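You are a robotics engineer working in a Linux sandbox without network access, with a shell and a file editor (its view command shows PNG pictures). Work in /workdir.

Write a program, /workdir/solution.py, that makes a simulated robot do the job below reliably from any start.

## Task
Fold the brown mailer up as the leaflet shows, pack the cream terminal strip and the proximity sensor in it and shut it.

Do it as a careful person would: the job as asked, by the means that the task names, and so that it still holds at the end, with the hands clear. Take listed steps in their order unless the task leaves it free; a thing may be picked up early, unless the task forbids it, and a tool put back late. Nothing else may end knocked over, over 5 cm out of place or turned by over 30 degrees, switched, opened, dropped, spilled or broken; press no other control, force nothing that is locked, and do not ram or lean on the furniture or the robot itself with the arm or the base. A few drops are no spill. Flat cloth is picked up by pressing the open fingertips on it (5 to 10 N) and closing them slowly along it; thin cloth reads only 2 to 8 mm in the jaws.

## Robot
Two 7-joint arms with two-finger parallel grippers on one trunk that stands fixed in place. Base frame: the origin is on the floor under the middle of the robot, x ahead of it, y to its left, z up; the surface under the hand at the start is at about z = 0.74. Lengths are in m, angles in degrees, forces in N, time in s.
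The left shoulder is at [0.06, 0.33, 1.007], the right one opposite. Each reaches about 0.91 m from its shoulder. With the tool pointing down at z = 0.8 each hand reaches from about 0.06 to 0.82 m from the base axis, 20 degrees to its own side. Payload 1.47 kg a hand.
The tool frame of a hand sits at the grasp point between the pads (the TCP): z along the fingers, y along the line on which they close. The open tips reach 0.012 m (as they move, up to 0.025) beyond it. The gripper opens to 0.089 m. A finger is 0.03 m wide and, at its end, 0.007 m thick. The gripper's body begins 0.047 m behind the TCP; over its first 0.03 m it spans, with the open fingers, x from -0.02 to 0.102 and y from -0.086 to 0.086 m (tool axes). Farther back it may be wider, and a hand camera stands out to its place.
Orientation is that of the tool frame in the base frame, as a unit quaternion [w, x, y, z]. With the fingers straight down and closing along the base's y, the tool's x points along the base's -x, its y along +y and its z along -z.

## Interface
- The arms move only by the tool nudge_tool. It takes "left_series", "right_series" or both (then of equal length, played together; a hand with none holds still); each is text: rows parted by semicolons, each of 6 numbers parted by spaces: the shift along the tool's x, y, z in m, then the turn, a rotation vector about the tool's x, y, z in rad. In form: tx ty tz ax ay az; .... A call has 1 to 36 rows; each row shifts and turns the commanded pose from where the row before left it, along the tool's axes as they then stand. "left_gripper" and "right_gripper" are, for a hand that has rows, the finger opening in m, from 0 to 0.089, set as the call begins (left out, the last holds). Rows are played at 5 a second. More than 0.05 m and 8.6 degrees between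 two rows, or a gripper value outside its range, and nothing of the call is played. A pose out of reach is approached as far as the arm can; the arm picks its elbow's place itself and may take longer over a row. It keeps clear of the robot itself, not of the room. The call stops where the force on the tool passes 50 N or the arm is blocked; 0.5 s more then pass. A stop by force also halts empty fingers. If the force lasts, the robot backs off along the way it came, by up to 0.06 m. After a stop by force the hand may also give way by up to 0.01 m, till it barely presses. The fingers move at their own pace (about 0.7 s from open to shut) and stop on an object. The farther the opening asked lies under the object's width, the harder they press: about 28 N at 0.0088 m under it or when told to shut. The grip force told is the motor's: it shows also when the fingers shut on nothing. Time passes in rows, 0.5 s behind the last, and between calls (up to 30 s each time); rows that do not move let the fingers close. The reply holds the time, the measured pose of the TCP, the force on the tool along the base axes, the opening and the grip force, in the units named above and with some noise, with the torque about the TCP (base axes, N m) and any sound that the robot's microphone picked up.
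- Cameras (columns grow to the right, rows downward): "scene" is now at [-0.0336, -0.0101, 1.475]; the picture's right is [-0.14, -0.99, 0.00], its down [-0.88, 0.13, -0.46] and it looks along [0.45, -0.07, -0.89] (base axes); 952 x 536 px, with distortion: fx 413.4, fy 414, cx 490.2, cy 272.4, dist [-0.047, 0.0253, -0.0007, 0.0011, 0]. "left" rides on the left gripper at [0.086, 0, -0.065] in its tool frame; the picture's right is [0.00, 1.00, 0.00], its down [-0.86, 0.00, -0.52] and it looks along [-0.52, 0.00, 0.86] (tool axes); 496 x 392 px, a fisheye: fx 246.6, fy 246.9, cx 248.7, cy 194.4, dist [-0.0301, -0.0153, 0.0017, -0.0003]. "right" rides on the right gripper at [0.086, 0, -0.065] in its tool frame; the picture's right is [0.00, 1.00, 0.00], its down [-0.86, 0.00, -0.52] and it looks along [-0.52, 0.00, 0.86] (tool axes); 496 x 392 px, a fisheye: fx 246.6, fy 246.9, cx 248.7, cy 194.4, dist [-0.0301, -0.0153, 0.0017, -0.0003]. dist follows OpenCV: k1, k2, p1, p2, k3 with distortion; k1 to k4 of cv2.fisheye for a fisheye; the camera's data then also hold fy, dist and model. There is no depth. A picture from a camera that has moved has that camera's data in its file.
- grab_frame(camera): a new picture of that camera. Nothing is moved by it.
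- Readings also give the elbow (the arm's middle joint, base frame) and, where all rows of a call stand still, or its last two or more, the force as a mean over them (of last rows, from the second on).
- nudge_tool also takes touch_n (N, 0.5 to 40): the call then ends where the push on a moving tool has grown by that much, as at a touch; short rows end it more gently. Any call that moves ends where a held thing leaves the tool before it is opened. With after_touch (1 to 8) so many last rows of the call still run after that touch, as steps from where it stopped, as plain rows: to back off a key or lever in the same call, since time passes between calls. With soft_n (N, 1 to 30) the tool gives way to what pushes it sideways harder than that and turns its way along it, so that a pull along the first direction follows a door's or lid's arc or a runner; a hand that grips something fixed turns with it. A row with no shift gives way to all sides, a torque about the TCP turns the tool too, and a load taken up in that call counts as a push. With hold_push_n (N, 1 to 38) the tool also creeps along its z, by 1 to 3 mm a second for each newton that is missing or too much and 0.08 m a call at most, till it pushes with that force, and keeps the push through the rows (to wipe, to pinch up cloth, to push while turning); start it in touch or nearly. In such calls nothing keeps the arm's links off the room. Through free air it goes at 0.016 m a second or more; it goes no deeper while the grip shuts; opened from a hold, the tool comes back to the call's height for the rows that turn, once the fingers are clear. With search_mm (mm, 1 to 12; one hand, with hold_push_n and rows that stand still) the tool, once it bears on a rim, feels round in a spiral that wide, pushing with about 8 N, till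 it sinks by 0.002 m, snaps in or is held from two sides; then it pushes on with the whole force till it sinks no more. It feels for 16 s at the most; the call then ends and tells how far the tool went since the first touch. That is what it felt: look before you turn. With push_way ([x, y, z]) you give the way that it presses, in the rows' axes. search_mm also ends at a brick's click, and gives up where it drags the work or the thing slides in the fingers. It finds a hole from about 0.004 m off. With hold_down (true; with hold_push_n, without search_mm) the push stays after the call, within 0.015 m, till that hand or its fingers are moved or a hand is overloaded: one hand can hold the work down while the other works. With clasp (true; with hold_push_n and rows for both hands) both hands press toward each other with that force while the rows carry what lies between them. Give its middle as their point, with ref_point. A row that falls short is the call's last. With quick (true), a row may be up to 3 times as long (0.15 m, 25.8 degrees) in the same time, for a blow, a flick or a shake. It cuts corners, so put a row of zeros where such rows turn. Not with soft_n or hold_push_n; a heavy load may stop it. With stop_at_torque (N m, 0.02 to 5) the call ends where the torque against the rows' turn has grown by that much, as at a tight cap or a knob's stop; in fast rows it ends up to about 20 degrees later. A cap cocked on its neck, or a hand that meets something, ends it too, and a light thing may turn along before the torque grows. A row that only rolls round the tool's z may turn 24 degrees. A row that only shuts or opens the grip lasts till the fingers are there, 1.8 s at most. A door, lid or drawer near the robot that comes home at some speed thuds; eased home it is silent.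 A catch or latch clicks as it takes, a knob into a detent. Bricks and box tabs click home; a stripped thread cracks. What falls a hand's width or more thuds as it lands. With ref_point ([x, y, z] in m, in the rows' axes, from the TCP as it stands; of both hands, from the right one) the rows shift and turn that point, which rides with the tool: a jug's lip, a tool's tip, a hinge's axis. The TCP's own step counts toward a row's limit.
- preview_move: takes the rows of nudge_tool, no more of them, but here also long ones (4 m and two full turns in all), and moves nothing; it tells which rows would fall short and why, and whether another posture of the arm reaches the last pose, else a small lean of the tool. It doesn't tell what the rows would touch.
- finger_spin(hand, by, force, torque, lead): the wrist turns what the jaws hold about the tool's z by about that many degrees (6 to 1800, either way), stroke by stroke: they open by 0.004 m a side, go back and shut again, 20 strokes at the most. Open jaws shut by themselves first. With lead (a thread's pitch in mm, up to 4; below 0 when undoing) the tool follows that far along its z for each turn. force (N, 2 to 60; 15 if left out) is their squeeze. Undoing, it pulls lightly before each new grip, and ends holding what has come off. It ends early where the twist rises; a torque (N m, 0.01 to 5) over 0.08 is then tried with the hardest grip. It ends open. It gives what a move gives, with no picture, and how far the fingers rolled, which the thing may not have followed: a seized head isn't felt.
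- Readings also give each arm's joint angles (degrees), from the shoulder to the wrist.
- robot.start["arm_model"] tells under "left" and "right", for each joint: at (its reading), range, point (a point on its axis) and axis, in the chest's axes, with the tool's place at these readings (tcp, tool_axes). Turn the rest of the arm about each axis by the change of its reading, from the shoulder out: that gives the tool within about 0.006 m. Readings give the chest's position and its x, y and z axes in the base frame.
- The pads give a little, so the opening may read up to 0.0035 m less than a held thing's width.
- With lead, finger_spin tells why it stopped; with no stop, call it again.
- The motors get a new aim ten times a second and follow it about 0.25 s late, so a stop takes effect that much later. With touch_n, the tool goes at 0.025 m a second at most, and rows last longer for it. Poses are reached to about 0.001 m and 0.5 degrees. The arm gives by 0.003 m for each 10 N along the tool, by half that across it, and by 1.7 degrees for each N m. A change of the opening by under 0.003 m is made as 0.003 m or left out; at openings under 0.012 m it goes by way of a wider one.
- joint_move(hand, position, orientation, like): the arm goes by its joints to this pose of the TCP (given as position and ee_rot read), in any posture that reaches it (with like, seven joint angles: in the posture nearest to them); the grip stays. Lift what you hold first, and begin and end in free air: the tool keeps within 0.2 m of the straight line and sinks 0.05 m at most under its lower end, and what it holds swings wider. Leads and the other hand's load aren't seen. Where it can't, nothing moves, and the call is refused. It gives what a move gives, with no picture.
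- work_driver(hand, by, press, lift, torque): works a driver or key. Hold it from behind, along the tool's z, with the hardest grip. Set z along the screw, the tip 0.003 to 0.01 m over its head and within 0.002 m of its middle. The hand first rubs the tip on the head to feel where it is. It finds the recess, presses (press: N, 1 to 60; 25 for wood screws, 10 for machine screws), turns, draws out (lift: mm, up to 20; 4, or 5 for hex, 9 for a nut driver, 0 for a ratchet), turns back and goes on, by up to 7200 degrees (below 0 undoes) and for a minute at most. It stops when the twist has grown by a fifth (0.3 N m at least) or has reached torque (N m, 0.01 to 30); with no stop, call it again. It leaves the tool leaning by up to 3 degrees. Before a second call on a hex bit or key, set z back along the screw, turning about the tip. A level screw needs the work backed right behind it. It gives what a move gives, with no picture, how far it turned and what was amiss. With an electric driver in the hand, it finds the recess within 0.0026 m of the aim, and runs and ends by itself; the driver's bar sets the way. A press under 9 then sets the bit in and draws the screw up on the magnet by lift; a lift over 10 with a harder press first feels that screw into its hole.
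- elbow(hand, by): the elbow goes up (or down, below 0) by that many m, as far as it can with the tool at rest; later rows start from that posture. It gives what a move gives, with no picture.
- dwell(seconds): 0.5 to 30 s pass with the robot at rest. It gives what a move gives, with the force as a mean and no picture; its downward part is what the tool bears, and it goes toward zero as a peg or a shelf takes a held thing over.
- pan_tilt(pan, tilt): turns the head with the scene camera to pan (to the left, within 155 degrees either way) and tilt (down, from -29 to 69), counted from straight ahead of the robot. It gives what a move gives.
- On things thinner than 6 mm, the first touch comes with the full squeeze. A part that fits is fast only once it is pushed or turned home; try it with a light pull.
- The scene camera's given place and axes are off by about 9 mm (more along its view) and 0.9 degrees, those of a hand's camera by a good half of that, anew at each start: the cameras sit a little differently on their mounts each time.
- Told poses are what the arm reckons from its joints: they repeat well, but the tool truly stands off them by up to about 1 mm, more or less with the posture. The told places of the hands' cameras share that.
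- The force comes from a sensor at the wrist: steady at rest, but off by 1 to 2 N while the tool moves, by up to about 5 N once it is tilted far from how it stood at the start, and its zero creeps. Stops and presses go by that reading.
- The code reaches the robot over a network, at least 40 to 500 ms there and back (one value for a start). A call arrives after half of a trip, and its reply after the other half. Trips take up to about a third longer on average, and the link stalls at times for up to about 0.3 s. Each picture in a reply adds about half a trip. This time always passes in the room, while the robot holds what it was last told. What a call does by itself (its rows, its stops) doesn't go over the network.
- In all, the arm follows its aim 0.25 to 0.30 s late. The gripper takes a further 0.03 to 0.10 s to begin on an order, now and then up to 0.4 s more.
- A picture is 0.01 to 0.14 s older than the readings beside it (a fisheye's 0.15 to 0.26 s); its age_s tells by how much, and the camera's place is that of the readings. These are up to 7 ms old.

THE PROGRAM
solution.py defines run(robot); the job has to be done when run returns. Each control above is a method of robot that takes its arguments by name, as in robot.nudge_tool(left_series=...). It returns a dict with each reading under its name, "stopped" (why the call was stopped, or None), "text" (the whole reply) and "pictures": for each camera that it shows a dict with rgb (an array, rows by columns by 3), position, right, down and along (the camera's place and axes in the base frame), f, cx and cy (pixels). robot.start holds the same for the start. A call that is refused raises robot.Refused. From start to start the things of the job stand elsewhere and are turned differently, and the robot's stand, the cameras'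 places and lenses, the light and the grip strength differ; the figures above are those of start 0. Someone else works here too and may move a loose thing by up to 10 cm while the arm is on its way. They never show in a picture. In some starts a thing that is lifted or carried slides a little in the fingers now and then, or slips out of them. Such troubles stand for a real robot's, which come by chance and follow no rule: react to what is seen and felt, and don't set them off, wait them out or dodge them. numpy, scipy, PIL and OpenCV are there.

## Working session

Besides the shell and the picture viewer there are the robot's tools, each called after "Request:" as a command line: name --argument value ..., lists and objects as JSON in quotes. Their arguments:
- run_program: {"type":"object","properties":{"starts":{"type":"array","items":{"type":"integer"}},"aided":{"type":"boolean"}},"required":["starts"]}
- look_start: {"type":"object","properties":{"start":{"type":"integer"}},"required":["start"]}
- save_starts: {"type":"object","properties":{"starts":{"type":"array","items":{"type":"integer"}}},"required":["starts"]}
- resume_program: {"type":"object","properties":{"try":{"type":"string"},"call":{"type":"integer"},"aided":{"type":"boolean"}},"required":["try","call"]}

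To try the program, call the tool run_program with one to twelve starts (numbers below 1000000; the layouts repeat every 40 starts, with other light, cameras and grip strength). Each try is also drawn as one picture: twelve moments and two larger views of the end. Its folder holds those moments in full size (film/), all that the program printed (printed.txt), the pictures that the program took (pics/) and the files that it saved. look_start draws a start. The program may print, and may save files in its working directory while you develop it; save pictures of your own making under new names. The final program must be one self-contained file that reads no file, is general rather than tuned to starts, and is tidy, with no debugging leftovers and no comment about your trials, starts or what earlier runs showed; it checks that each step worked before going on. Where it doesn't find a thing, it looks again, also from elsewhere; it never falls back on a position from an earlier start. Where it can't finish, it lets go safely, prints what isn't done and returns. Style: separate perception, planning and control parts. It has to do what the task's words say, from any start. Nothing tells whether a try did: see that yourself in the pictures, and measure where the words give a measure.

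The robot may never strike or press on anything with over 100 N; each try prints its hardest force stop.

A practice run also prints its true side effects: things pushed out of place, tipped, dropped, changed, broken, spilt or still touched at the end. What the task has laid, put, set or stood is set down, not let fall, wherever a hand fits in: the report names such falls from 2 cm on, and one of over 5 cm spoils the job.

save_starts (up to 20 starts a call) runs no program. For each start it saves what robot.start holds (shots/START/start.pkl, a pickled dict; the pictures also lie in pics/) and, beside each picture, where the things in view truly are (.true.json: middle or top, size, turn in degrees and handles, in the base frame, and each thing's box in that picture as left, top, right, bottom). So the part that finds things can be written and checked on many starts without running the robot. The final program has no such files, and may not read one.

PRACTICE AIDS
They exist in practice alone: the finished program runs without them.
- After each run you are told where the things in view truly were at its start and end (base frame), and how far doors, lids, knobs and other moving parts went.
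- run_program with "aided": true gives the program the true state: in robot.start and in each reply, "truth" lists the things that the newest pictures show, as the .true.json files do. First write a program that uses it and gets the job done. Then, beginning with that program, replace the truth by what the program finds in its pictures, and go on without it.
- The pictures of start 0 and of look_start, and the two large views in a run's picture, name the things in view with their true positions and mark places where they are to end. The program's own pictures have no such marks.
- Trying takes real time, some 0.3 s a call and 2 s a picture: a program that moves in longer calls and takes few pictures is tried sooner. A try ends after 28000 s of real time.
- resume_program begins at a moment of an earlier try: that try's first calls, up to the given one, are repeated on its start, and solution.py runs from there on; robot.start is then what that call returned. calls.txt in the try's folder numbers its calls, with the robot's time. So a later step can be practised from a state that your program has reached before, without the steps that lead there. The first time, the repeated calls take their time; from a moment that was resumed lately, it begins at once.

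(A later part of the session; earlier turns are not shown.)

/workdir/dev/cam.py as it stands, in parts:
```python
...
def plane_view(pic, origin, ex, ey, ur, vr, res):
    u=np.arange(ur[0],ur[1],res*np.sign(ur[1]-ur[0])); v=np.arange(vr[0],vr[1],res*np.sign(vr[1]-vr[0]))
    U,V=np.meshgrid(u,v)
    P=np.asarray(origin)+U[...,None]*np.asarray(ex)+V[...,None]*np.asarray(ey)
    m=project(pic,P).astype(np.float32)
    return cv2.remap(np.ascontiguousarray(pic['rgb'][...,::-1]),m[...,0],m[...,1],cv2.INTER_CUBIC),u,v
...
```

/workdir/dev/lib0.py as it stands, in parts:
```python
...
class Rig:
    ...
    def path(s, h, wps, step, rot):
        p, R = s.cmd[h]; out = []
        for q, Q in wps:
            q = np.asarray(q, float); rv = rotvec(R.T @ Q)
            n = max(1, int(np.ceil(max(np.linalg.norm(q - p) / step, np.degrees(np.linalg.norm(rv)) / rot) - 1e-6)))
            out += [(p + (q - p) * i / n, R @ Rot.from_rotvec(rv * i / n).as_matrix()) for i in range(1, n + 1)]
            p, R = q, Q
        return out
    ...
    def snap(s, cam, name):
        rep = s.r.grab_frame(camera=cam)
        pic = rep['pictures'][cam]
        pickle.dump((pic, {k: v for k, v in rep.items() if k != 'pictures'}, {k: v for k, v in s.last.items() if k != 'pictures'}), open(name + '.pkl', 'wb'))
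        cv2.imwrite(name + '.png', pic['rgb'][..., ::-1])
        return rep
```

Request:
resume_program --try "040_start6" --call 338 --aided true

```text
start 6: the program ran to its end; ended at 1052 s after 19 calls; force stops 0; side effects: none; picture: runs/041_start6/film.png
truly, at the start (base frame, m): brown mailer middle [0.385, -0.051, 0.741], turned -93.0 degrees; cream terminal strip middle [0.385, 0.306, 0.748], turned -76.0 degrees; brown mailer inside top [0.389, -0.051, 0.743], turned -93.0 degrees; proximity sensor middle [0.378, -0.373, 0.752], turned -107.0 degrees; brown mailer left wall top middle [0.392, 0.109, 0.741], turned to 0.0 degrees (shut 90.0, open 0.0); brown mailer left outer wall middle [0.391, 0.074, 0.741], turned to -0.0 degrees (shut 90.0, open 0.0); brown mailer left inner wall middle [0.394, 0.143, 0.741], turned to 0.0 degrees (shut 90.0, open 0.0); brown mailer left front ear middle [0.304, 0.068, 0.741], turned to -0.0 degrees (shut 90.0, open 0.0); brown mailer left back ear middle [0.477, 0.06, 0.741], turned to 0.0 degrees (shut 90.0, open 0.0); brown mailer right inner wall middle [0.376, -0.245, 0.741], turned to 0.0 degrees (shut 90.0, open 0.0); brown mailer right wall top middle [0.378, -0.211, 0.741], turned to 0.0 degrees (shut 90.0, open 0.0); brown mailer right outer wall middle [0.379, -0.176, 0.741], turned to -0.0 degrees (shut 90.0, open 0.0); brown mailer right back ear middle [0.466, -0.17, 0.741], turned to 0.0 degrees (shut 90.0, open 0.0); brown mailer right front ear middle [0.293, -0.162, 0.741], turned to -0.0 degrees (shut 90.0, open 0.0); brown mailer front wall middle [0.297, -0.047, 0.741], turned to 0.0 degrees (shut 90.0, open 0.0); brown mailer back wall middle [0.473, -0.055,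 0.741], turned to -0.0 degrees (shut 90.0, open 0.0)
truly, at the end (base frame, m): brown mailer middle [0.484, 0.084, 0.741], turned -68.0 degrees; cream terminal strip middle [0.385, 0.306, 0.748], turned -76.0 degrees; brown mailer inside top [0.488, 0.085, 0.743], turned -68.0 degrees; proximity sensor middle [0.378, -0.373, 0.752], turned -107.0 degrees; brown mailer right wall top middle [0.518, 0.0, 0.805], turned to 80.5 degrees (shut 90.0, open 0.0); brown mailer right lid wing middle [0.514, 0.013, 0.78], turned to 103.1 degrees (shut 90.0, open 0.0); brown mailer right inner wall middle [0.517, 0.004, 0.775], turned to 98.7 degrees (shut 90.0, open 0.0); brown mailer right outer wall middle [0.52, -0.003, 0.773], turned to 89.6 degrees (shut 90.0, open 0.0); brown mailer lid middle [0.484, 0.084, 0.802], turned to 91.3 degrees (shut 90.0, open 0.0); brown mailer left wall top middle [0.45, 0.167, 0.805], turned to 84.0 degrees (shut 90.0, open 0.0); brown mailer front wall middle [0.431, 0.062, 0.773], turned to 89.3 degrees (shut 90.0, open 0.0); brown mailer tuck flap middle [0.434, 0.063, 0.772], turned to 88.3 degrees (shut 90.0, open 0.0); brown mailer left lid wing middle [0.456, 0.155, 0.78], turned to 103.1 degrees (shut 90.0, open 0.0); brown mailer left outer wall middle [0.448, 0.17, 0.773], turned to 89.6 degrees (shut 90.0, open 0.0); brown mailer left inner wall middle [0.451, 0.163, 0.774], turned to 95.3 degrees (shut 90.0, open 0.0); brown mailer back wall middle [0.536, 0.105, 0.773], turned to 91.1 degrees (shut 90.0, open 0.0)
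truly, parts that move: brown mailer left wall top turns from 90 (shut) to 0 (open) degrees: 0 at the start, 0 to 84 on the way, 84 at the end; brown mailer left outer wall turns from 90 (shut) to 0 (open) degrees: -0 at the start, -0 to 89.6 on the way, 89.6 at the end; brown mailer left inner wall turns from 90 (shut) to 0 (open) degrees: 0 at the start, 0 to 95.4 on the way, 95.3 at the end; brown mailer left front ear turns from 90 (shut) to 0 (open) degrees: -0 at the start, -0 to -0 on the way, -0 at the end; brown mailer left back ear turns from 90 (shut) to 0 (open) degrees: 0 at the start, 0 to 0 on the way, 0 at the end; brown mailer right inner wall turns from 90 (shut) to 0 (open) degrees: 0 at the start, 0 to 98.8 on the way, 98.7 at the end; brown mailer right wall top turns from 90 (shut) to 0 (open) degrees: 0 at the start, 0 to 80.5 on the way, 80.5 at the end; brown mailer right outer wall turns from 90 (shut) to 0 (open) degrees: -0 at the start, -0 to 90.3 on the way, 89.6 at the end
locate [490.   89.6] 23.4 5 F=89.5 B=91.2 lo=89.6 ro=89.9 lt=84.0 rt=80.5 ri=98.7 lid=60.3 lw=103.2 rw=103.1 tuck=112.3
lid      p[-24.1  25.3  79.3] f[0.4 1.  2.2] c[0.5 0.9 1. ] y23 t0 B=91.2 lid=62.1 lw=103.2 rw=103.1 tuck=113.3
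R off    p[-23.9  24.2  79.5] f[-0.1 -0.2  2.8] c[2.3 0.1 1. ] y23 t0 B=91.2 lid=62.2 lw=103.2 rw=103.1 tuck=111.8
R on     p[-26.4 -49.7 110.7] f[ 0.1 -0.5 -0.1] c[2.3 0.1 1. ] y23 t0 B=91.2 lid=63.2 lw=103.2 rw=103.1 tuck=111.1
L open   p[-25.9 -49.7 110.8] f[ 0.5 -0.3 -0.1] c[-0.8  0.4  1. ] y23 t0 B=91.2 lid=62.4 lw=103.2 rw=103.1 tuck=104.9
L off    p[-25.9 -49.7 110.8] f[ 0.5 -0.1  0.2] c[-2.1 -0.2  1. ] y22 t0 B=91.2 lid=62.0 lw=103.2 rw=103.1 tuck=104.9
press 72 p[-32.5 -49.8  95.8] f[ 0.1 -0.6  0.8] c[-3.5 -0.7  1. ] y22 t0 B=91.2 lid=71.2 lw=103.2 rw=103.1 tuck=102.8
press 78 p[-35.2 -49.6  86.9] f[ 0.1 -0.3 -0.1] c[-4.8 -1.2  1. ] y22 t0 B=91.2 lid=76.9 lw=103.2 rw=103.1 tuck=100.0
press 84 p[-37.4 -49.6  77.1] f[ 0.4 -0.4  0.5] c[-6.1 -1.8  1. ] y22 t0 B=91.2 lid=83.3 lw=103.2 rw=103.1 tuck=95.7
press 88 p[-38.1 -49.4  70.7] f[ 0.5 -0.6  0.9] c[-7.  -1.4  1. ] y22 t0 B=91.2 lid=87.5 lw=103.2 rw=103.1 tuck=92.1
press 92 p[-38.2 -49.5  65.1] f[-0.   0.2  1.4] c[-7.4 -2.3  1. ] y22 t0 B=91.2 lid=91.2 lw=103.2 rw=103.1 tuck=88.4
w        p[-38.1 -49.7  65.1] f[-0.3  0.1  1.3] c[-7.4 -2.3  1. ] y22 t0 B=91.1 lid=91.3 lw=103.1 rw=103.1 tuck=88.3
up       p[-36.  -50.1  83.9] f[-0.2 -0.4 -0.4] c[-7.4 -2.3  1. ] y22 t0 B=91.1 lid=91.3 lw=103.1 rw=103.1 tuck=88.3
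off      p[-48.4 -77.  144.2] f[-0.1 -0.6 -0.5] c[-7.4 -2.3  1. ] y22 t0 B=91.1 lid=91.3 lw=103.1 rw=103.1 tuck=88.3
```

View /workdir/runs/041_start6/film.png

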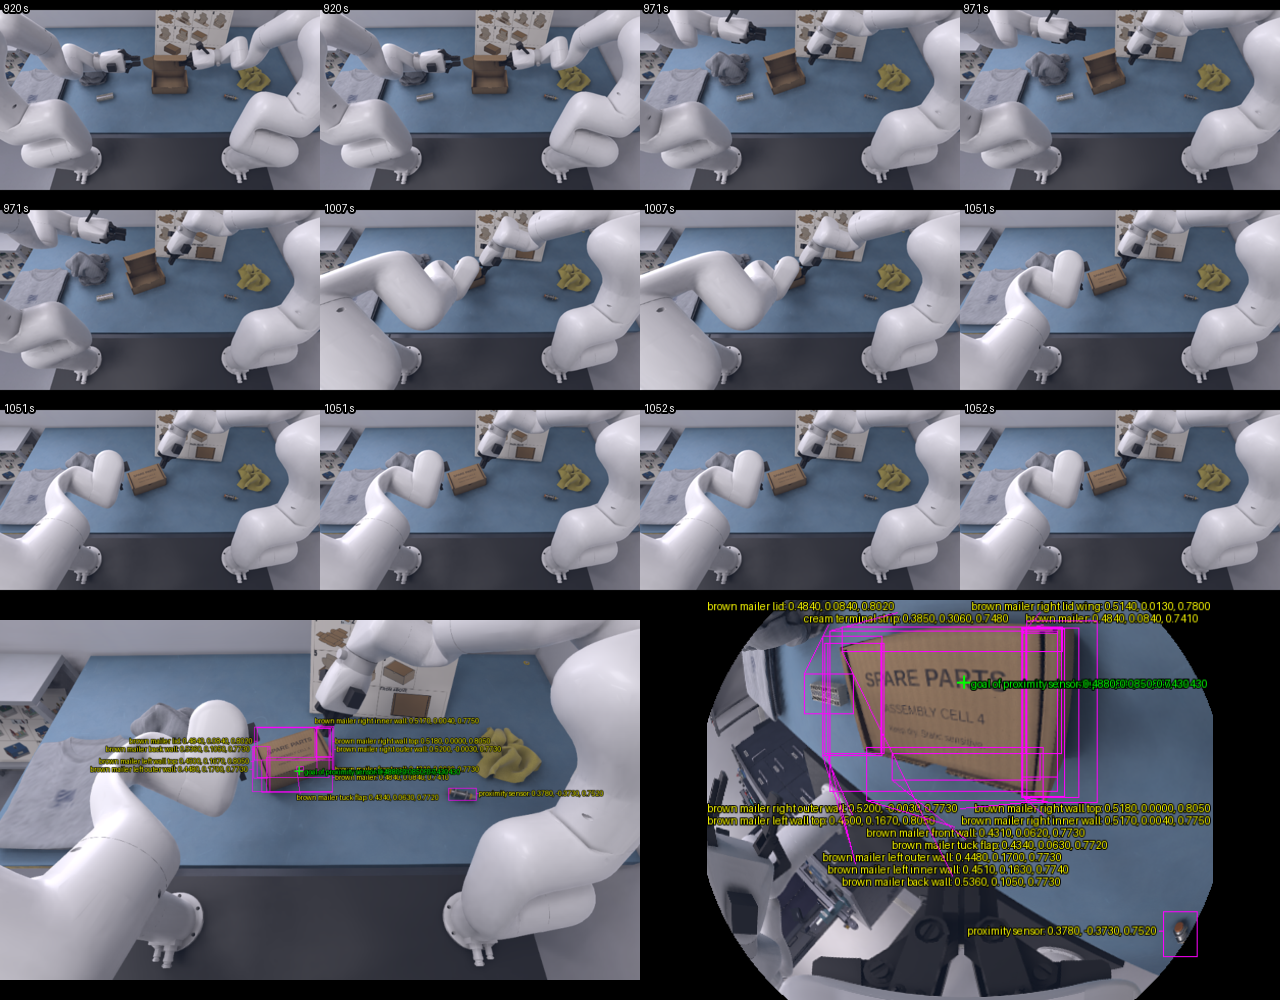

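```bash
cd /workdir; for r in 021 022 023 027 028 033; do echo "== $r"; sed -n '/^def run/,$p' runs/${r}_start6/solution.py | cut -c1-260; done; echo; cut -c1-190 runs/021_start6/printed.txt | head -30; cut -c1-190 runs/022_start6/printed.txt | head -30
```

```text
== 021
def run(robot):
    g = Rig(robot); g.quiet = True
    M = Frame.__new__(Frame); M.o = np.array([.385, -.051, .74]); M.R = rz(-3)
    s = 1; A, B = HAND[s], HAND[-s]
    robot.grab_frame(camera='scene')
    o = 0.06; W = ry(-10) @ OUT(s); off = [0, -s * o / 2, tiplen(o)]; y = s * 35
    def pt(a, depth=20):
        c, sn = cs(a); return at(M, (56.5 - 173.5 * c - 1.5 - depth * .17, y, 1.5 + 173.5 * sn - depth), W, off)
    def sh(t):
        a = ang(g.last); p = where(g, M, A, off); f = M.R.T @ g.F(A)
        print('%s B=%.1f F=%.1f f%s' % (t, a['B'], a['F'], f[[0, 2]]), end=' | ')
    g.go(A, [at(M, (-120, y, 130), W, off), at(M, (-120, y, 45), W, off), pt(20)], grip=o); sh('behind'); print()
    a0 = 20
    for top, hold_s, back in ((55, 0, 22), (70, 0, 30), (70, 20, 30), (90, 0, 40), (110, 0, 50), (110, 20, 50), (110, 0, 50)):
        g.play({A: [pt(a) for a in np.linspace(a0, top, int((top - a0) / 3) + 1)[1:]]})
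        if hold_s: sh(top); g.wait(hold_s)
        sh(top)
        m = (top * 2 + back) / 3
        g.play({A: [pt(a) for a in np.linspace(top, m, int((top - m) / 3) + 1)[1:]]}); sh('mid')
        g.play({A: [pt(a) for a in np.linspace(m, back, int((m - back) / 3) + 1)[1:]]}); sh('back'); a0 = back
        g.wait(5); print(ang(g.last)['B'])
    g.snap('scene', 'a')
== 022
def run(robot):
    g = Rig(robot); g.quiet = True
    M = Frame.__new__(Frame); M.o = np.array([.385, -.051, .74]); M.R = rz(-3)
    s = 1; A, B = HAND[s], HAND[-s]
    robot.grab_frame(camera='scene')
    off = (0, 0, .0245); y = s * 40
    def pin(th, be, r=33):
        c, sn = cs(th); c2, s2 = cs(be)
        return at(M, (56.5 - 113 * c - r * c2, y, 1.5 + 113 * sn + r * s2), ry(be - 90) @ rx(-s * 10) @ OUT(s), off)
    g.shift(A, [-.03, 0, .04])
    g.go(A, [pin(62.4, 63.5, 80)], grip=0.03)
    g.go(A, [pin(62.4, 63.5)], step=0.01); note(g, M, 'over', A)
    g.grip(A, 0); note(g, M, 'pinch %.4f' % g.last[A + '_opening'], A)
    p, R = g.pose(B); g.cmd[B] = p, R
    g.go(B, [(p - R[:, 2] * 0.03, R), (p + M.R @ [0.02, -s * .22, .15], R)]); note(g, M, 'alone', A)
    t0, b0 = 62.4, 63.5
    for t1, b1 in ((45, 65), (30, 70), (15, 80), (0, 90), (0, 110), (0, 90), (0, 70), (0, 60)):
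        g.play({A: [pin(t0 + (t1 - t0) * u, b0 + (b1 - b0) * u) for u in np.linspace(0, 1, 9)[1:]]}); note(g, M, '%d %d' % (t1, b1), A); print(g.last[A + '_wrist_torque']); t0, b0 = t1, b1
    g.grip(A, 0.03); note(g, M, 'open', A)
    g.go(A, [pin(0, 60, 100)])
    show(g.snap('scene', 'a'))
== 023
def run(robot):
    g = Rig(robot); g.quiet = True
    M = Frame.__new__(Frame); M.o = np.array([.384, -.052, .74]); M.R = rz(-3.6)
    s = 1; A, B = HAND[s], HAND[-s]
    robot.grab_frame(camera='scene')
    H = rx(s * 20) @ OUT(-s)
    g.go(B, [M.tip((10, -s * 190, 130), H), M.tip((10, -s * 130, 60), H)])
    hold(g, M, B, 10, -s * 125, H, 25, z=7)
    note(g, M, 'held', B)
    W = rx(-s * 10) @ OUT(s); off = (0, 0, .0245); y = -s * 0
    def pt(a, r=48, t=8):
        c, sn = cs(a); return at(M, (-56.5 - r * c - t * sn, y, 1.5 + r * sn - t * c * (1 if a < 90 else .45)), W, off)
    g.go(A, [M.tip((-125, y, 90), W), M.tip((-125, y, 30), W)], grip=0)
    def sh(t):
        a = ang(g.last); f = M.R.T @ g.F(A)
        print('%s F=%.1f f%s' % (t, a['F'], f[[0, 2]]), end=' | ')
    a0 = 40
    def arc(a1):
        nonlocal a0
        g.play({A: [pt(a) for a in np.linspace(a0, a1, int(abs(a1 - a0) / 4) + 2)[1:]] + [pt(a1)] * 3}); a0 = a1; sh(a1)
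    g.go(A, [pt(40)])
    for a in (70, 90, 110, 120, 130, 110, 90, 60): arc(a)
    print()
    arc(130); g.wait(10); sh('w'); arc(60); print()
    arc(130); g.wait(30); sh('w'); arc(60); print()
    arc(140); arc(150); g.wait(20); sh('w'); arc(70); print()
    arc(160); arc(170); g.wait(20); sh('w'); arc(150); arc(130); arc(110); arc(70); g.wait(30); sh('w'); print()
    show(g.snap('scene', 'a'))
== 027
def run(robot):
    g = Rig(robot); g.quiet = True
    M = locate(g)
    s = -1; A, B = HAND[s], HAND[-s]
    g.jump(A, at(M, (40, s * 220, 120), SIDE(s, 55, 15), TIP))
    fold_ear(g, M, s, 1, M.ang['B'])
    fold_ear(g, M, s, -1, 90)
    raise_side(g, M, s)
    roll_in(g, M, s)
    g.snap('scene', 'b')
    locate(g)
== 028
def run(robot):
    g = Rig(robot); g.quiet = True
    M = locate(g)
    s = -1; A, B = HAND[s], HAND[-s]
    right_back(g, M, s)
    raise_side(g, M, s)
    roll_in(g, M, s)
    g.snap('scene', 'b')
    locate(g)
== 033
def run(robot):
    g = Rig(robot); g.quiet = True
    M = locate(g)
    s = -1; A, B = HAND[s], HAND[-s]
    H = SIDE(s, 30)
    g.go(A, [M.tip((0, s * 190, 90), H)], grip=0)
    hold(g, M, A, 0, s * 135, H, 12, z=5); note(g, M, 'held', A)
    g.grip(B, .03); g.shift(B, [0, 0, .06]); note(g, M, 'free', B)
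    pinch_tuck(g, M, -s, 76)
    unhold(g, A)
    raise_side(g, M, s)
    roll_in(g, M, s)
    g.grip(A, .03); note(g, M, 'open', A)
    g.grip(B, .05); note(g, M, 'open', B); g.wait(5)
    locate(g)

behind B=23.4 F=1.0 f[-0.1  0.3] | 
55 B=51.4 F=2.3 f[-1.7  0.5] | mid B=40.3 F=2.3 f[-0.1 -0.1] | back B=25.4 F=1.4 f[0.2 0.3] | 24.5
70 B=66.3 F=3.6 f[-1.7  0.4] | mid B=52.8 F=3.6 f[ 0.  -0.2] | back B=28.9 F=1.4 f[0.2 0. ] | 27.3
70 B=66.4 F=3.2 f[-1.2  0.9] | 70 B=66.5 F=3.2 f[-1.1  0.5] | mid B=53.2 F=3.1 f[-0.5  0.1] | back B=34.5 F=1.4 f[0.2 0.2] | 33.1
90 B=87.9 F=2.9 f[-1.1  0.1] | mid B=70.0 F=2.9 f[-0.3 -0.3] | back B=39.5 F=1.4 f[0.1 0.3] | 38.2
110 B=107.9 F=7.5 f[-2.8  1.2] | mid B=87.9 F=2.9 f[-0.4  0.2] | back B=52.6 F=1.4 f[0.5 0.4] | 51.1
110 B=108.1 F=7.6 f[-3.   1.5] | 110 B=108.2 F=7.6 f[-2.9  1.5] | mid B=88.1 F=2.5 f[0.1 0.3] | back B=63.8 F=1.4 f[0.2 0.4] | 62.4
110 B=108.2 F=7.5 f[-3.1  1.1] | mid B=88.2 F=2.5 f[-0.1  0.1] | back B=63.8 F=1.4 f[0.1 0.5] | 62.5
over     p[-10.7  38.9 130.9] f[0.2 0.2 0.6] c[30.   0.6 52. ] y-3 t62 B=61.6
pinch 0.0032 p[-10.1  39.4 131. ] f[ 0.5 -0.3  0.4] c[31.   0.6 52. ] y-3 t63 B=62.2
alone    p[ -9.8  39.1 131. ] f[-0.   0.9  1.2] c[31.1 -0.4 52. ] y-3 t62 B=61.9
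45 65    p[-36.5  39.1 113.4] f[-1.1  1.2  5.3] c[16.  -0.2 43. ] y-3 t47 F=16.9 B=53.3
[-0.16, -0.27, 0.02]
30 70    p[-52.9  39.3  90.1] f[-0.8 -0.5  3.7] c[ 7.  -0.6 31. ] y-4 t31 F=38.4 B=53.2
[0.04, -0.23, -0.05]
15 80    p[-58.   39.3  63.2] f[-0.6  0.1  2.1] c[ 2.  -0.9 16. ] y-4 t15 F=64.1 B=53.2
[-0.23, -0.21, -0.04]
0 90     p[-56.8  39.3  34. ] f[0.9 0.6 1.7] c[0. 0. 2.] y-3 t0 F=89.5 B=53.3
[-0.01, -0.12, 0.07]
0 110    p[-45.6  39.6  32.1] f[-0.3  1.4  5.1] c[-1.  -0.1  2. ] y-3 t0 F=110.0 B=53.6
[0.19, 0.01, 0.01]
0 90     p[-57.6  38.8  34. ] f[0.2 0.8 4.3] c[-0.9 -1.1  2. ] y-3 t0 F=89.6 B=53.8
[0.23, -0.15, 0.08]
0 70     p[-67.8  38.3  31.9] f[ 1.4 -0.1  5.5] c[ 0.1 -1.   2. ] y-3 t0 F=69.5 B=53.8
[0.12, -0.15, -0.03]
0 60     p[-73.4  38.7  29.4] f[-0.3 -0.8  4.9] c[-0.9 -1.1  2. ] y-4 t0 F=59.8 B=53.6
[0.2, -0.05, 0.0]
open     p[-73.3  39.   28.6] f[-0.1 -0.2  0.6] c[-0.9 -1.1  1. ] y-4 t0 F=55.5 B=53.6
 t=None ([0.384, -0.052, 0.741], -94.0, 0) F=56 B=54 lfe=-0 rfe=0 rbe=0 lo=0 lt=-0 rt=-0 li=-0 ri=-0 rw=0 tuck=-0
```

```bash
cd /workdir; python3 - <<'E'
import json,glob,pickle,numpy as np
names={}
rows=[]
for n in range(40):
    T={}
    for f in glob.glob(f'shots/{n}/pics/*.true.json'):
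        d=json.load(open(f))
        for t in (d if isinstance(d,list) else d.get('things',d)):
            T[t['name']]=t; names[t['name']]=names.get(t['name'],0)+1
    m=T['brown mailer']; yaw=(m['yaw']+90+180)%360-180; c,s=np.cos(np.radians(yaw)),np.sin(np.radians(yaw))
    def loc(k):
        if k not in T: return '      -      '
        d=(np.array(T[k]['centre'][:2])-m['centre'][:2])*1000; return '(%4.0f,%4.0f)%4.0f'%(c*d[0]+s*d[1],-s*d[0]+c*d[1],(T[k]['yaw']-yaw+180)%180)
    st=pickle.load(open(f'shots/{n}/start.pkl','rb'))
    print('%2d %.3f %6.3f %3.0f'%(n,*m['centre'][:2],yaw),'strip',loc('cream terminal strip'),'sens',loc('proximity sensor'),'leaf',loc('mailer leaflet'), np.round(st['chest position'],3))
print([k for k in names if 'brown' not in k])
E
```

```text
 0 0.330  0.032  13 strip (  95, 262) 137 sens ( -30,-344)  69 leaf       -       [-0.     0.     1.007]
 1 0.361 -0.122 -21 strip (-135, 298)   4 sens (  94,-286) 133 leaf       -       [-0.    -0.     1.007]
 2 0.376 -0.091  26 strip ( 171, 350) 118 sens (-156,-240)  71 leaf       -       [-0.     0.     1.007]
 3 0.388 -0.078  11 strip (  50, 364)  35 sens ( -66,-329) 103 leaf       -       [-0.    -0.     1.007]
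 4 0.568 -0.058   1 strip (  47, 393)  31 sens (  47,-294)  82 leaf       -       [-0.     0.     1.007]
 5 0.374 -0.154   7 strip (  46, 386)  74 sens ( -59,-282)  87 leaf ( 418,  19)  81 [ 0.    -0.     1.007]
 6 0.385 -0.051  -3 strip ( -19, 357) 107 sens (  10,-322)  76 leaf       -       [ 0.    -0.     1.007]
 7 0.429 -0.163  -3 strip ( -43, 320)  14 sens ( -17,-328) 103 leaf       -       [0.    0.    1.007]
 8 0.312 -0.092  -9 strip (  21, 315)  87 sens ( 110,-311) 128 leaf       -       [ 0.    -0.     1.007]
 9 0.347 -0.180 -16 strip ( -67, 325) 108 sens (  95,-274) 128 leaf       -       [0.    0.    1.007]
10 0.419 -0.051  28 strip ( 183, 300)  29 sens (-144,-330)  36 leaf       -       [0.    0.    1.007]
11 0.305  0.019  -5 strip (   8, 312)  56 sens (  76,-298) 109 leaf       -       [-0.    -0.     1.007]
12 0.480 -0.134 -22 strip (-189, 344)  75 sens (  75,-301)  96 leaf       -       [0.    0.    1.007]
13 0.374 -0.197  13 strip (  69, 362)  79 sens ( -66,-224)  77 leaf       -       [-0.     0.     1.007]
14 0.487 -0.087  11 strip (  38, 381) 169 sens ( -81,-309)  92 leaf       -       [0.    0.    1.007]
15 0.362  0.035  10 strip (  66, 306) 103 sens ( -77,-328)  71 leaf       -       [-0.     0.     1.007]
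16 0.595  0.032  18 strip ( 132, 303)  27 sens ( -66,-297)  91 leaf       -       [0.    0.    1.007]
17 0.355 -0.159 -19 strip (-105, 341) 154 sens ( 117,-294)  81 leaf       -       [ 0.    -0.     1.007]
18 0.469 -0.058   3 strip (  76, 396) 121 sens (  31,-300)  78 leaf       -       [ 0.    -0.     1.007]
19 0.425 -0.171 -24 strip (-167, 379)  41 sens (  94,-239)  95 leaf       -       [ 0.    -0.     1.007]
20 0.375 -0.201 -36 strip (-265, 345) 169 sens ( 119,-226) 114 leaf       -       [-0.     0.     1.007]
21 0.427 -0.158 -18 strip ( -96, 322)  17 sens (  89,-277) 115 leaf       -       [0.    0.    1.007]
22 0.408 -0.049  -6 strip ( -22, 391)  43 sens (  33,-316)  60 leaf       -       [-0.     0.     1.007]
23 0.381  0.003  -3 strip ( -39, 384)  19 sens (  -1,-314)  68 leaf       -       [0.    0.    1.007]
24 0.457 -0.058  -4 strip (  -7, 320) 149 sens (  37,-325)  86 leaf       -       [ 0.    -0.     1.007]
25 0.430 -0.070   2 strip (  62, 368)  86 sens (  21,-261)  88 leaf       -       [0.    0.    1.007]
26 0.374 -0.082  24 strip ( 230, 367) 161 sens ( -63,-282)  85 leaf       -       [ 0.    -0.     1.007]
27 0.364 -0.103   5 strip (   7, 370) 102 sens ( -55,-313) 109 leaf       -       [0.    0.    1.007]
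28 0.372 -0.046  20 strip ( 104, 301) 159 sens (-113,-302)  54 leaf       -       [0.    0.    1.007]
29 0.575 -0.038  -7 strip ( -26, 342) 144 sens (  51,-293) 111 leaf       -       [-0.     0.     1.007]
30 0.458 -0.246  25 strip ( 185, 419) 104 sens (-105,-215)  79 leaf       -       [-0.     0.     1.007]
31 0.552 -0.003   6 strip ( 113, 331) 176 sens (  43,-329)  57 leaf       -       [0.    0.    1.007]
32 0.348 -0.097  20 strip ( 101, 293)  86 sens (-102,-252)  79 leaf       -       [-0.     0.     1.007]
33 0.414 -0.132  17 strip ( 131, 310) 142 sens ( -33,-311)  67 leaf       -       [-0.    -0.     1.007]
34 0.356 -0.031 -17 strip (-115, 309)  66 sens ( 106,-301)  84 leaf       -       [-0.     0.     1.007]
35 0.315 -0.008 -14 strip ( -52, 338)   5 sens ( 143,-287) 108 leaf       -       [ 0.    -0.     1.007]
36 0.381 -0.082  28 strip ( 167, 271) 151 sens (-120,-287)  87 leaf       -       [0.    0.    1.007]
37 0.429 -0.071  -4 strip ( -28, 432) 130 sens (  25,-301)  89 leaf       -       [0.    0.    1.007]
38 0.418 -0.062  11 strip ( 103, 315)  42 sens ( -24,-295)  92 leaf       -       [-0.    -0.     1.007]
39 0.456 -0.056  14 strip (  85, 344)  16 sens ( -70,-314)  49 leaf       -       [ 0.    -0.     1.007]
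['cream terminal strip', 'proximity sensor', 'yellow cloth', 'mailer leaflet', 'grey t-shirt']
```

```bash
cd /workdir; python3 - <<'E'
import sys,pickle,numpy as np,cv2
sys.path.insert(0,'dev'); from cam import *
ims=[]
for n in range(40):
    st=pickle.load(open(f'shots/{n}/start.pkl','rb')); pic=st['pictures']['scene']
    im,u,v=plane_view(pic,(0,0,.74),(0,1,0),(1,0,0),(.62,-.66),(1.0,.10),.004)
    im=gam(im,.7)
    cv2.drawMarker(im,(int((.62+.04)/.004),int((1.0-.47)/.004)),(0,0,255),0,10,1)
    cv2.putText(im,str(n),(4,16),0,.55,(0,255,255),2); ims.append(im[:225,:320])
for k in range(2):
    cv2.imwrite(f'v/m{k}.png',np.vstack([np.hstack(ims[k*20+i*5:k*20+i*5+5]) for i in range(4)]))
E
```

```text
(no output)
```

View /workdir/v/m0.png

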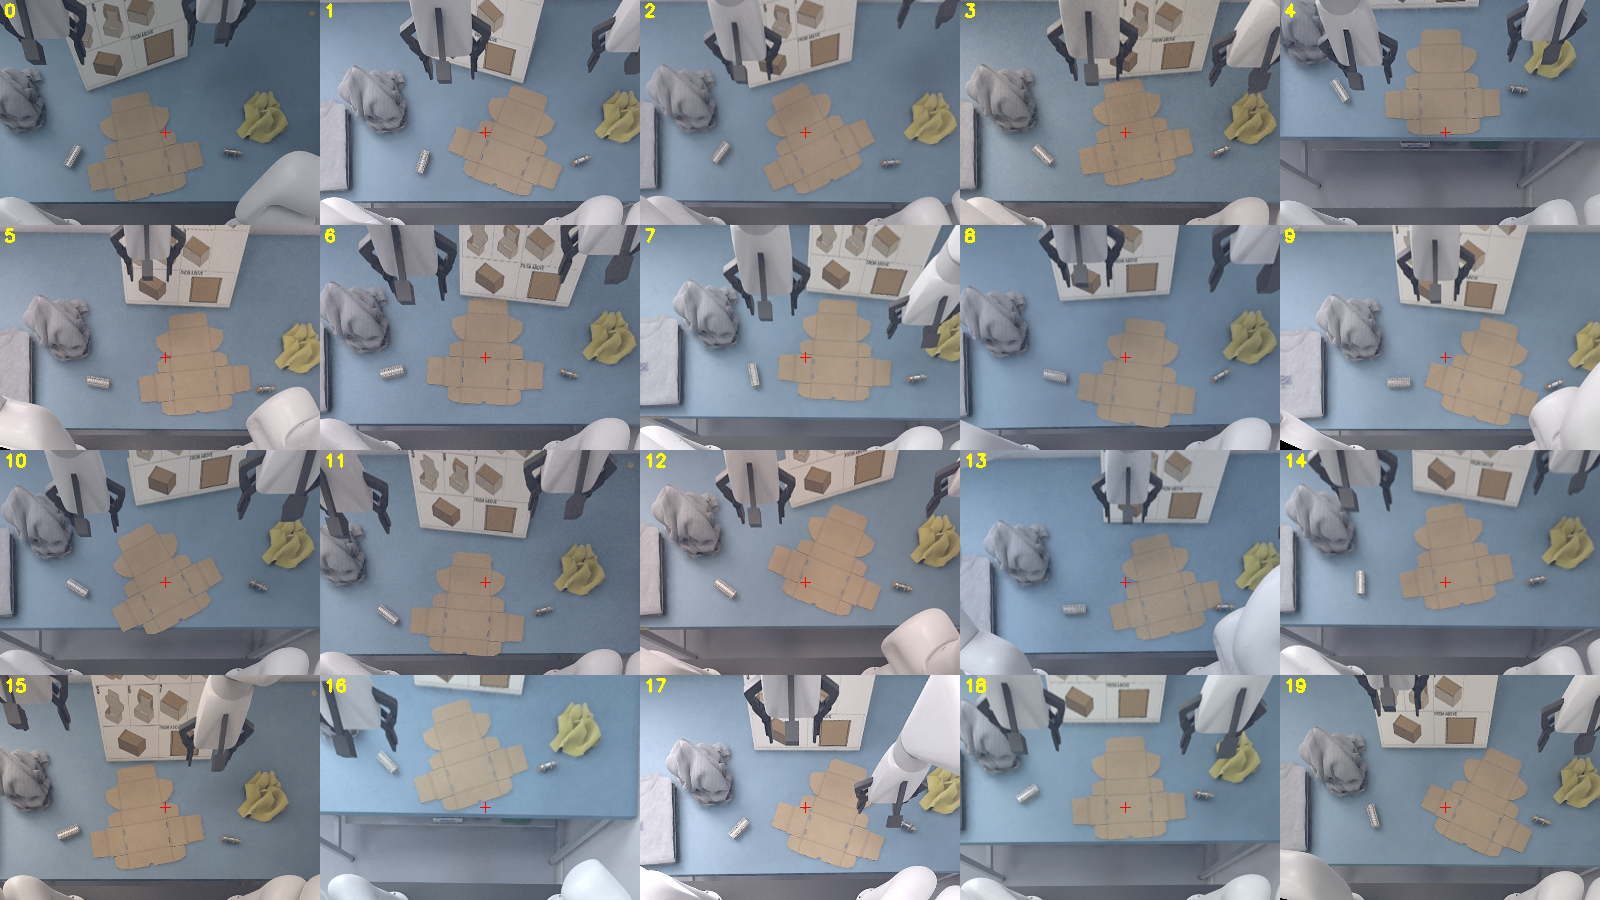

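View /workdir/v/m1.png

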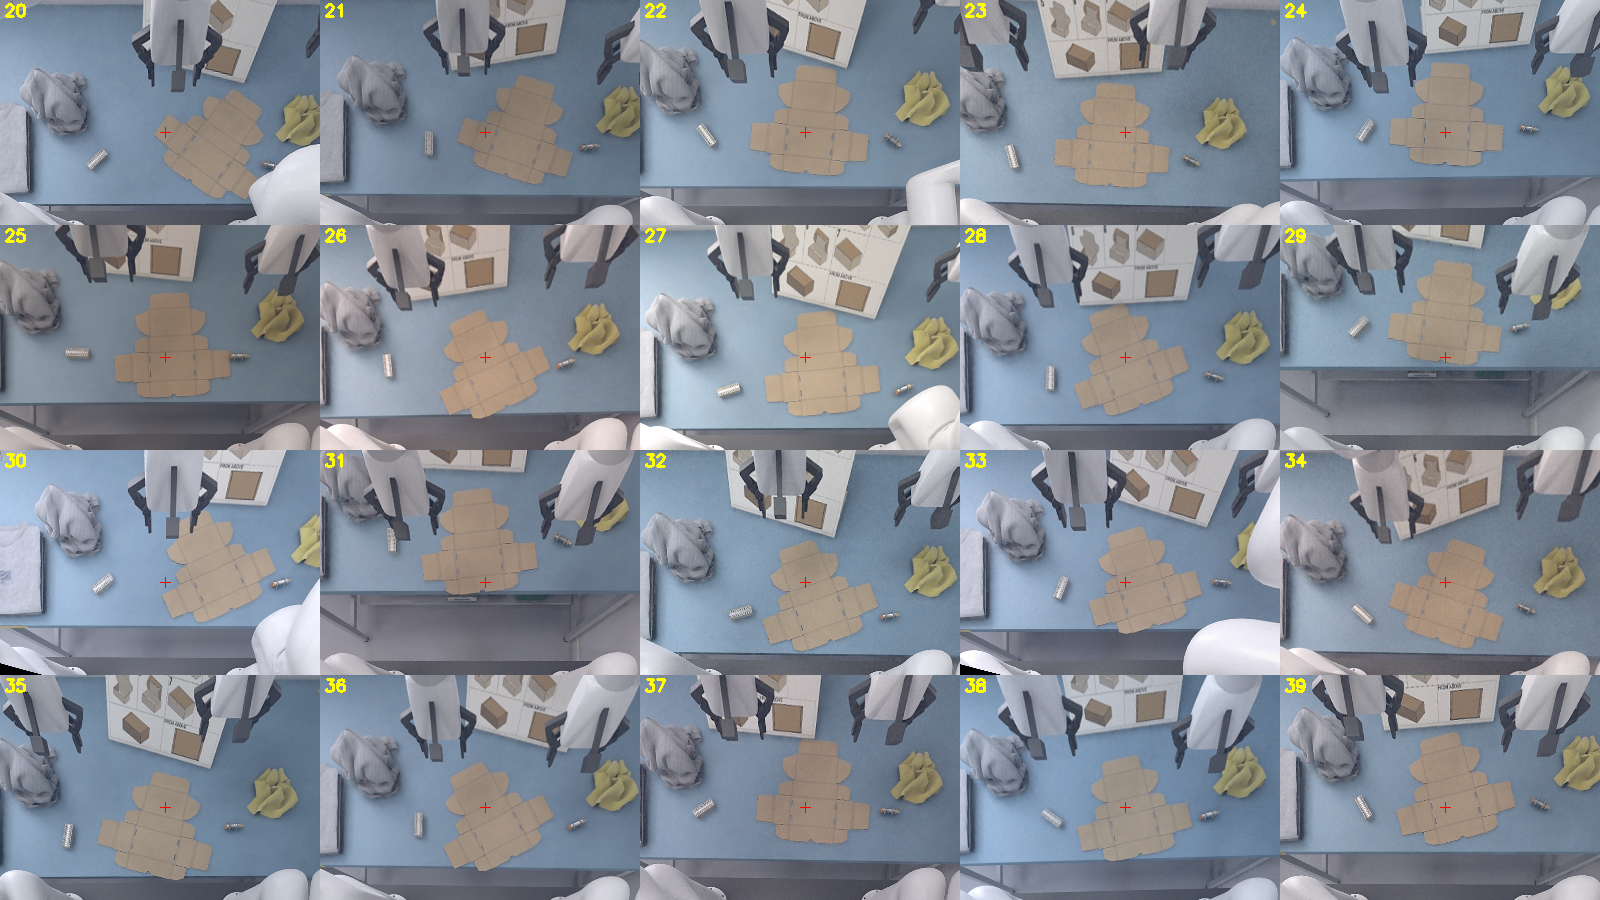

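```bash
cd /workdir; python3 - <<'E'
import pickle,numpy as np,json
np.set_printoptions(suppress=True,precision=3,linewidth=200)
st=pickle.load(open('shots/6/start.pkl','rb'))
for h in ('left','right'):
    m=st['arm_model'][h]; print(h, m['range']); print(np.array(m['at'])); print(np.c_[np.array(m['point']),np.array(m['axis'])])
print({k:(v if k not in('rgb',) else v.shape) for k,v in st['pictures']['left'].items()})
print([k for k in st])
import glob
for n in (5,):
  for f in glob.glob(f'shots/{n}/pics/*.true.json'):
    d=json.load(open(f))
    for t in (d if isinstance(d,list) else d.get('things',d)):
        if 'brown' not in t['name']: print(t)
E
grep -h "yellow cloth\|grey t" -A12 shots/*/pics/*.true.json | head -0; python3 - <<'E'
import json,glob
seen=set()
for f in sorted(glob.glob('/workdir/shots/*/pics/*.true.json')):
    d=json.load(open(f))
    for t in (d if isinstance(d,list) else d.get('things',d)):
        if t['name'] in('yellow cloth','grey t-shirt','mailer leaflet') and (t['name'],f.split('/')[3]) not in seen and len(seen)<9:
            seen.add((t['name'],f.split('/')[3])); print(f.split('/')[3],t)
E
```

```text
left [[-175.0, 175.0], [-116.0, 118.0], [-175.0, 175.0], [-3.0, 181.0], [-175.0, 175.0], [-95.0, 178.0], [-175.0, 175.0]]
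[  44.39  -18.06   -7.82  119.1    -2.47   78.78 -142.55]
[[ 0.06   0.33   0.     0.     0.    -1.   ]
 [ 0.06   0.33   0.     0.7    0.715  0.   ]
 [-0.005  0.394  0.279  0.222 -0.217 -0.951]
 [ 0.035  0.364  0.295  0.601  0.798 -0.042]
 [ 0.316  0.153  0.304 -0.779  0.596  0.194]
 [ 0.316  0.153  0.304  0.608  0.794  0.   ]
 [ 0.377  0.107  0.207 -0.001  0.     1.   ]]
right [[-175.0, 175.0], [-116.0, 118.0], [-175.0, 175.0], [-3.0, 181.0], [-175.0, 175.0], [-95.0, 178.0], [-175.0, 175.0]]
[  76.36  -39.53  -42.48  120.94  -25.45   90.17 -138.93]
[[ 0.06  -0.33   0.     0.     0.     1.   ]
 [ 0.06  -0.33   0.    -0.972  0.236  0.   ]
 [ 0.016 -0.511  0.226 -0.15  -0.619  0.771]
 [ 0.058 -0.491  0.251 -0.594  0.68   0.43 ]
 [ 0.338 -0.291  0.323  0.755  0.656  0.006]
 [ 0.338 -0.291  0.323 -0.656  0.755  0.   ]
 [ 0.395 -0.241  0.226  0.002  0.002 -1.   ]]
{'position': array([0.29 , 0.107, 1.129]), 'right': array([-0.001,  1.   , -0.002]), 'down': array([0.856, 0.001, 0.518]), 'along': array([ 0.518, -0.001, -0.856]), 'f': 246.6, 'cx': 248.7, 'cy': 194.4, 'fy': 246.9, 'dist': array([-0.03 , -0.015,  0.002, -0.   ]), 'model': 'fisheye', 'age_s': 0.156, 'rgb': (392, 496, 3)}
['stopped', 'text', 'time_s', 'left_position', 'left_ee_rot', 'left_wrist_force', 'left_wrist_torque', 'left_opening', 'left_finger_force', 'left_joint angles', 'left_elbow', 'right_position', 'right_ee_rot', 'right_wrist_force', 'right_wrist_torque', 'right_opening', 'right_finger_force', 'right_joint angles', 'right_elbow', 'chest position', 'chest axes', 'head pan, tilt', 'pictures', 'arm_model']
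{'name': 'cream terminal strip', 'centre': [0.373, 0.235, 0.748], 'size': [0.088, 0.03, 0.016], 'yaw': 81.0, 'tilt': 0, 'foot_top_z': [0.74, 0.756], 'box': [274, 302, 327, 324]}
{'name': 'proximity sensor', 'centre': [0.35, -0.441, 0.752], 'size': [0.071, 0.028, 0.024], 'yaw': -86.0, 'tilt': 0, 'foot_top_z': [0.74, 0.764], 'box': [635, 237, 671, 253]}
{'name': 'mailer leaflet', 'centre': [0.787, -0.084, 0.873], 'size': [0.42, 0.193, 0.265], 'yaw': -92.0, 'tilt': 0, 'foot_top_z': [0.74, 1.005], 'box': [302, -10, 530, 171]}
{'name': 'cream terminal strip', 'centre': [0.373, 0.235, 0.748], 'size': [0.088, 0.03, 0.016], 'yaw': 81.0, 'tilt': 0, 'foot_top_z': [0.74, 0.756], 'box': [507, 188, 511, 199]}
{'name': 'proximity sensor', 'centre': [0.35, -0.441, 0.752], 'size': [0.071, 0.028, 0.024], 'yaw': -86.0, 'tilt': 0, 'foot_top_z': [0.74, 0.764], 'box': [364, 178, 398, 192]}
{'name': 'mailer leaflet', 'centre': [0.787, -0.084, 0.873], 'size': [0.42, 0.193, 0.265], 'yaw': -92.0, 'tilt': 0, 'foot_top_z': [0.74, 1.005], 'box': [360, 255, 493, 390]}
{'name': 'cream terminal strip', 'centre': [0.373, 0.235, 0.748], 'size': [0.088, 0.03, 0.016], 'yaw': 81.0, 'tilt': 0, 'foot_top_z': [0.74, 0.756], 'box': [364, 15, 431, 65]}
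{'name': 'proximity sensor', 'centre': [0.35, -0.441, 0.752], 'size': [0.071, 0.028, 0.024], 'yaw': -86.0, 'tilt': 0, 'foot_top_z': [0.74, 0.764], 'box': [4, 50, 31, 83]}
{'name': 'mailer leaflet', 'centre': [0.787, -0.084, 0.873], 'size': [0.42, 0.193, 0.265], 'yaw': -92.0, 'tilt': 0, 'foot_top_z': [0.74, 1.005], 'box': [59, 210, 327, 344]}
1 {'name': 'yellow cloth', 'centre': [0.516, -0.579, 0.757], 'corners': [[0.468, -0.671, 0.741], [0.597, -0.634, 0.741], [0.617, -0.554, 0.748], [0.467, -0.479, 0.741]], 'top_z': 0.795, 'own_corners': [[0.617, -0.554, 0.748], [0.597, -0.634, 0.741], [0.464, -0.615, 0.741], [0.467, -0.479, 0.741]], 'lies_open': 0.29, 'box': [1, 150, 45, 221]}
12 {'name': 'yellow cloth', 'centre': [0.616, -0.58, 0.757], 'corners': [[0.568, -0.671, 0.741], [0.696, -0.635, 0.741], [0.717, -0.554, 0.748], [0.567, -0.479, 0.741]], 'top_z': 0.795, 'own_corners': [[0.717, -0.554, 0.748], [0.696, -0.635, 0.741], [0.564, -0.615, 0.741], [0.567, -0.479, 0.741]], 'lies_open': 0.29, 'box': [-10, 172, 32, 241]}
13 {'name': 'yellow cloth', 'centre': [0.516, -0.579, 0.757], 'corners': [[0.468, -0.671, 0.741], [0.597, -0.634, 0.741], [0.617, -0.554, 0.748], [0.467, -0.479, 0.741]], 'top_z': 0.795, 'own_corners': [[0.617, -0.554, 0.748], [0.597, -0.634, 0.741], [0.464, -0.615, 0.741], [0.467, -0.479, 0.741]], 'lies_open': 0.29, 'box': [-14, 107, 27, 205]}
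14 {'name': 'yellow cloth', 'centre': [0.616, -0.53, 0.757], 'corners': [[0.568, -0.621, 0.741], [0.696, -0.585, 0.741], [0.717, -0.504, 0.748], [0.567, -0.429, 0.741]], 'top_z': 0.795, 'own_corners': [[0.717, -0.504, 0.748], [0.696, -0.585, 0.741], [0.564, -0.565, 0.741], [0.567, -0.429, 0.741]], 'lies_open': 0.29, 'box': [-1, 171, 38, 234]}
22 {'name': 'yellow cloth', 'centre': [0.566, -0.479, 0.757], 'corners': [[0.518, -0.571, 0.741], [0.646, -0.534, 0.741], [0.667, -0.454, 0.748], [0.517, -0.379, 0.741]], 'top_z': 0.795, 'own_corners': [[0.667, -0.454, 0.748], [0.646, -0.534, 0.741], [0.514, -0.515, 0.741], [0.517, -0.379, 0.741]], 'lies_open': 0.29, 'box': [9, 170, 56, 238]}
25 {'name': 'yellow cloth', 'centre': [0.616, -0.479, 0.757], 'corners': [[0.568, -0.571, 0.741], [0.696, -0.534, 0.741], [0.717, -0.454, 0.748], [0.567, -0.379, 0.741]], 'top_z': 0.795, 'own_corners': [[0.717, -0.454, 0.748], [0.696, -0.534, 0.741], [0.564, -0.515, 0.741], [0.567, -0.379, 0.741]], 'lies_open': 0.29, 'box': [9, 164, 57, 235]}
27 {'name': 'yellow cloth', 'centre': [0.516, -0.53, 0.757], 'corners': [[0.468, -0.621, 0.741], [0.596, -0.585, 0.741], [0.617, -0.504, 0.748], [0.467, -0.429, 0.741]], 'top_z': 0.795, 'own_corners': [[0.617, -0.504, 0.748], [0.596, -0.585, 0.741], [0.464, -0.565, 0.741], [0.467, -0.429, 0.741]], 'lies_open': 0.29, 'box': [-14, 130, 30, 211]}
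30 {'name': 'yellow cloth', 'centre': [0.616, -0.629, 0.757], 'corners': [[0.568, -0.721, 0.741], [0.697, -0.684, 0.741], [0.717, -0.604, 0.748], [0.567, -0.529, 0.741]], 'top_z': 0.795, 'own_corners': [[0.717, -0.604, 0.748], [0.697, -0.684, 0.741], [0.564, -0.665, 0.741], [0.567, -0.529, 0.741]], 'lies_open': 0.29, 'box': [12, 190, 60, 253]}
35 {'name': 'grey t-shirt', 'centre': [0.557, 0.467, 0.784], 'corners': [[0.482, 0.531, 0.801], [0.486, 0.377, 0.743], [0.705, 0.403, 0.747], [0.658, 0.552, 0.742]], 'top_z': 0.884, 'own_corners': [[0.566, 0.373, 0.744], [0.538, 0.478, 0.742], [0.686, 0.387, 0.752], [0.497, 0.398, 0.741]], 'lies_open': 0.12, 'neck': [0.589, 0.578, 0.744], 'box': [319, 129, 453, 269]}
```

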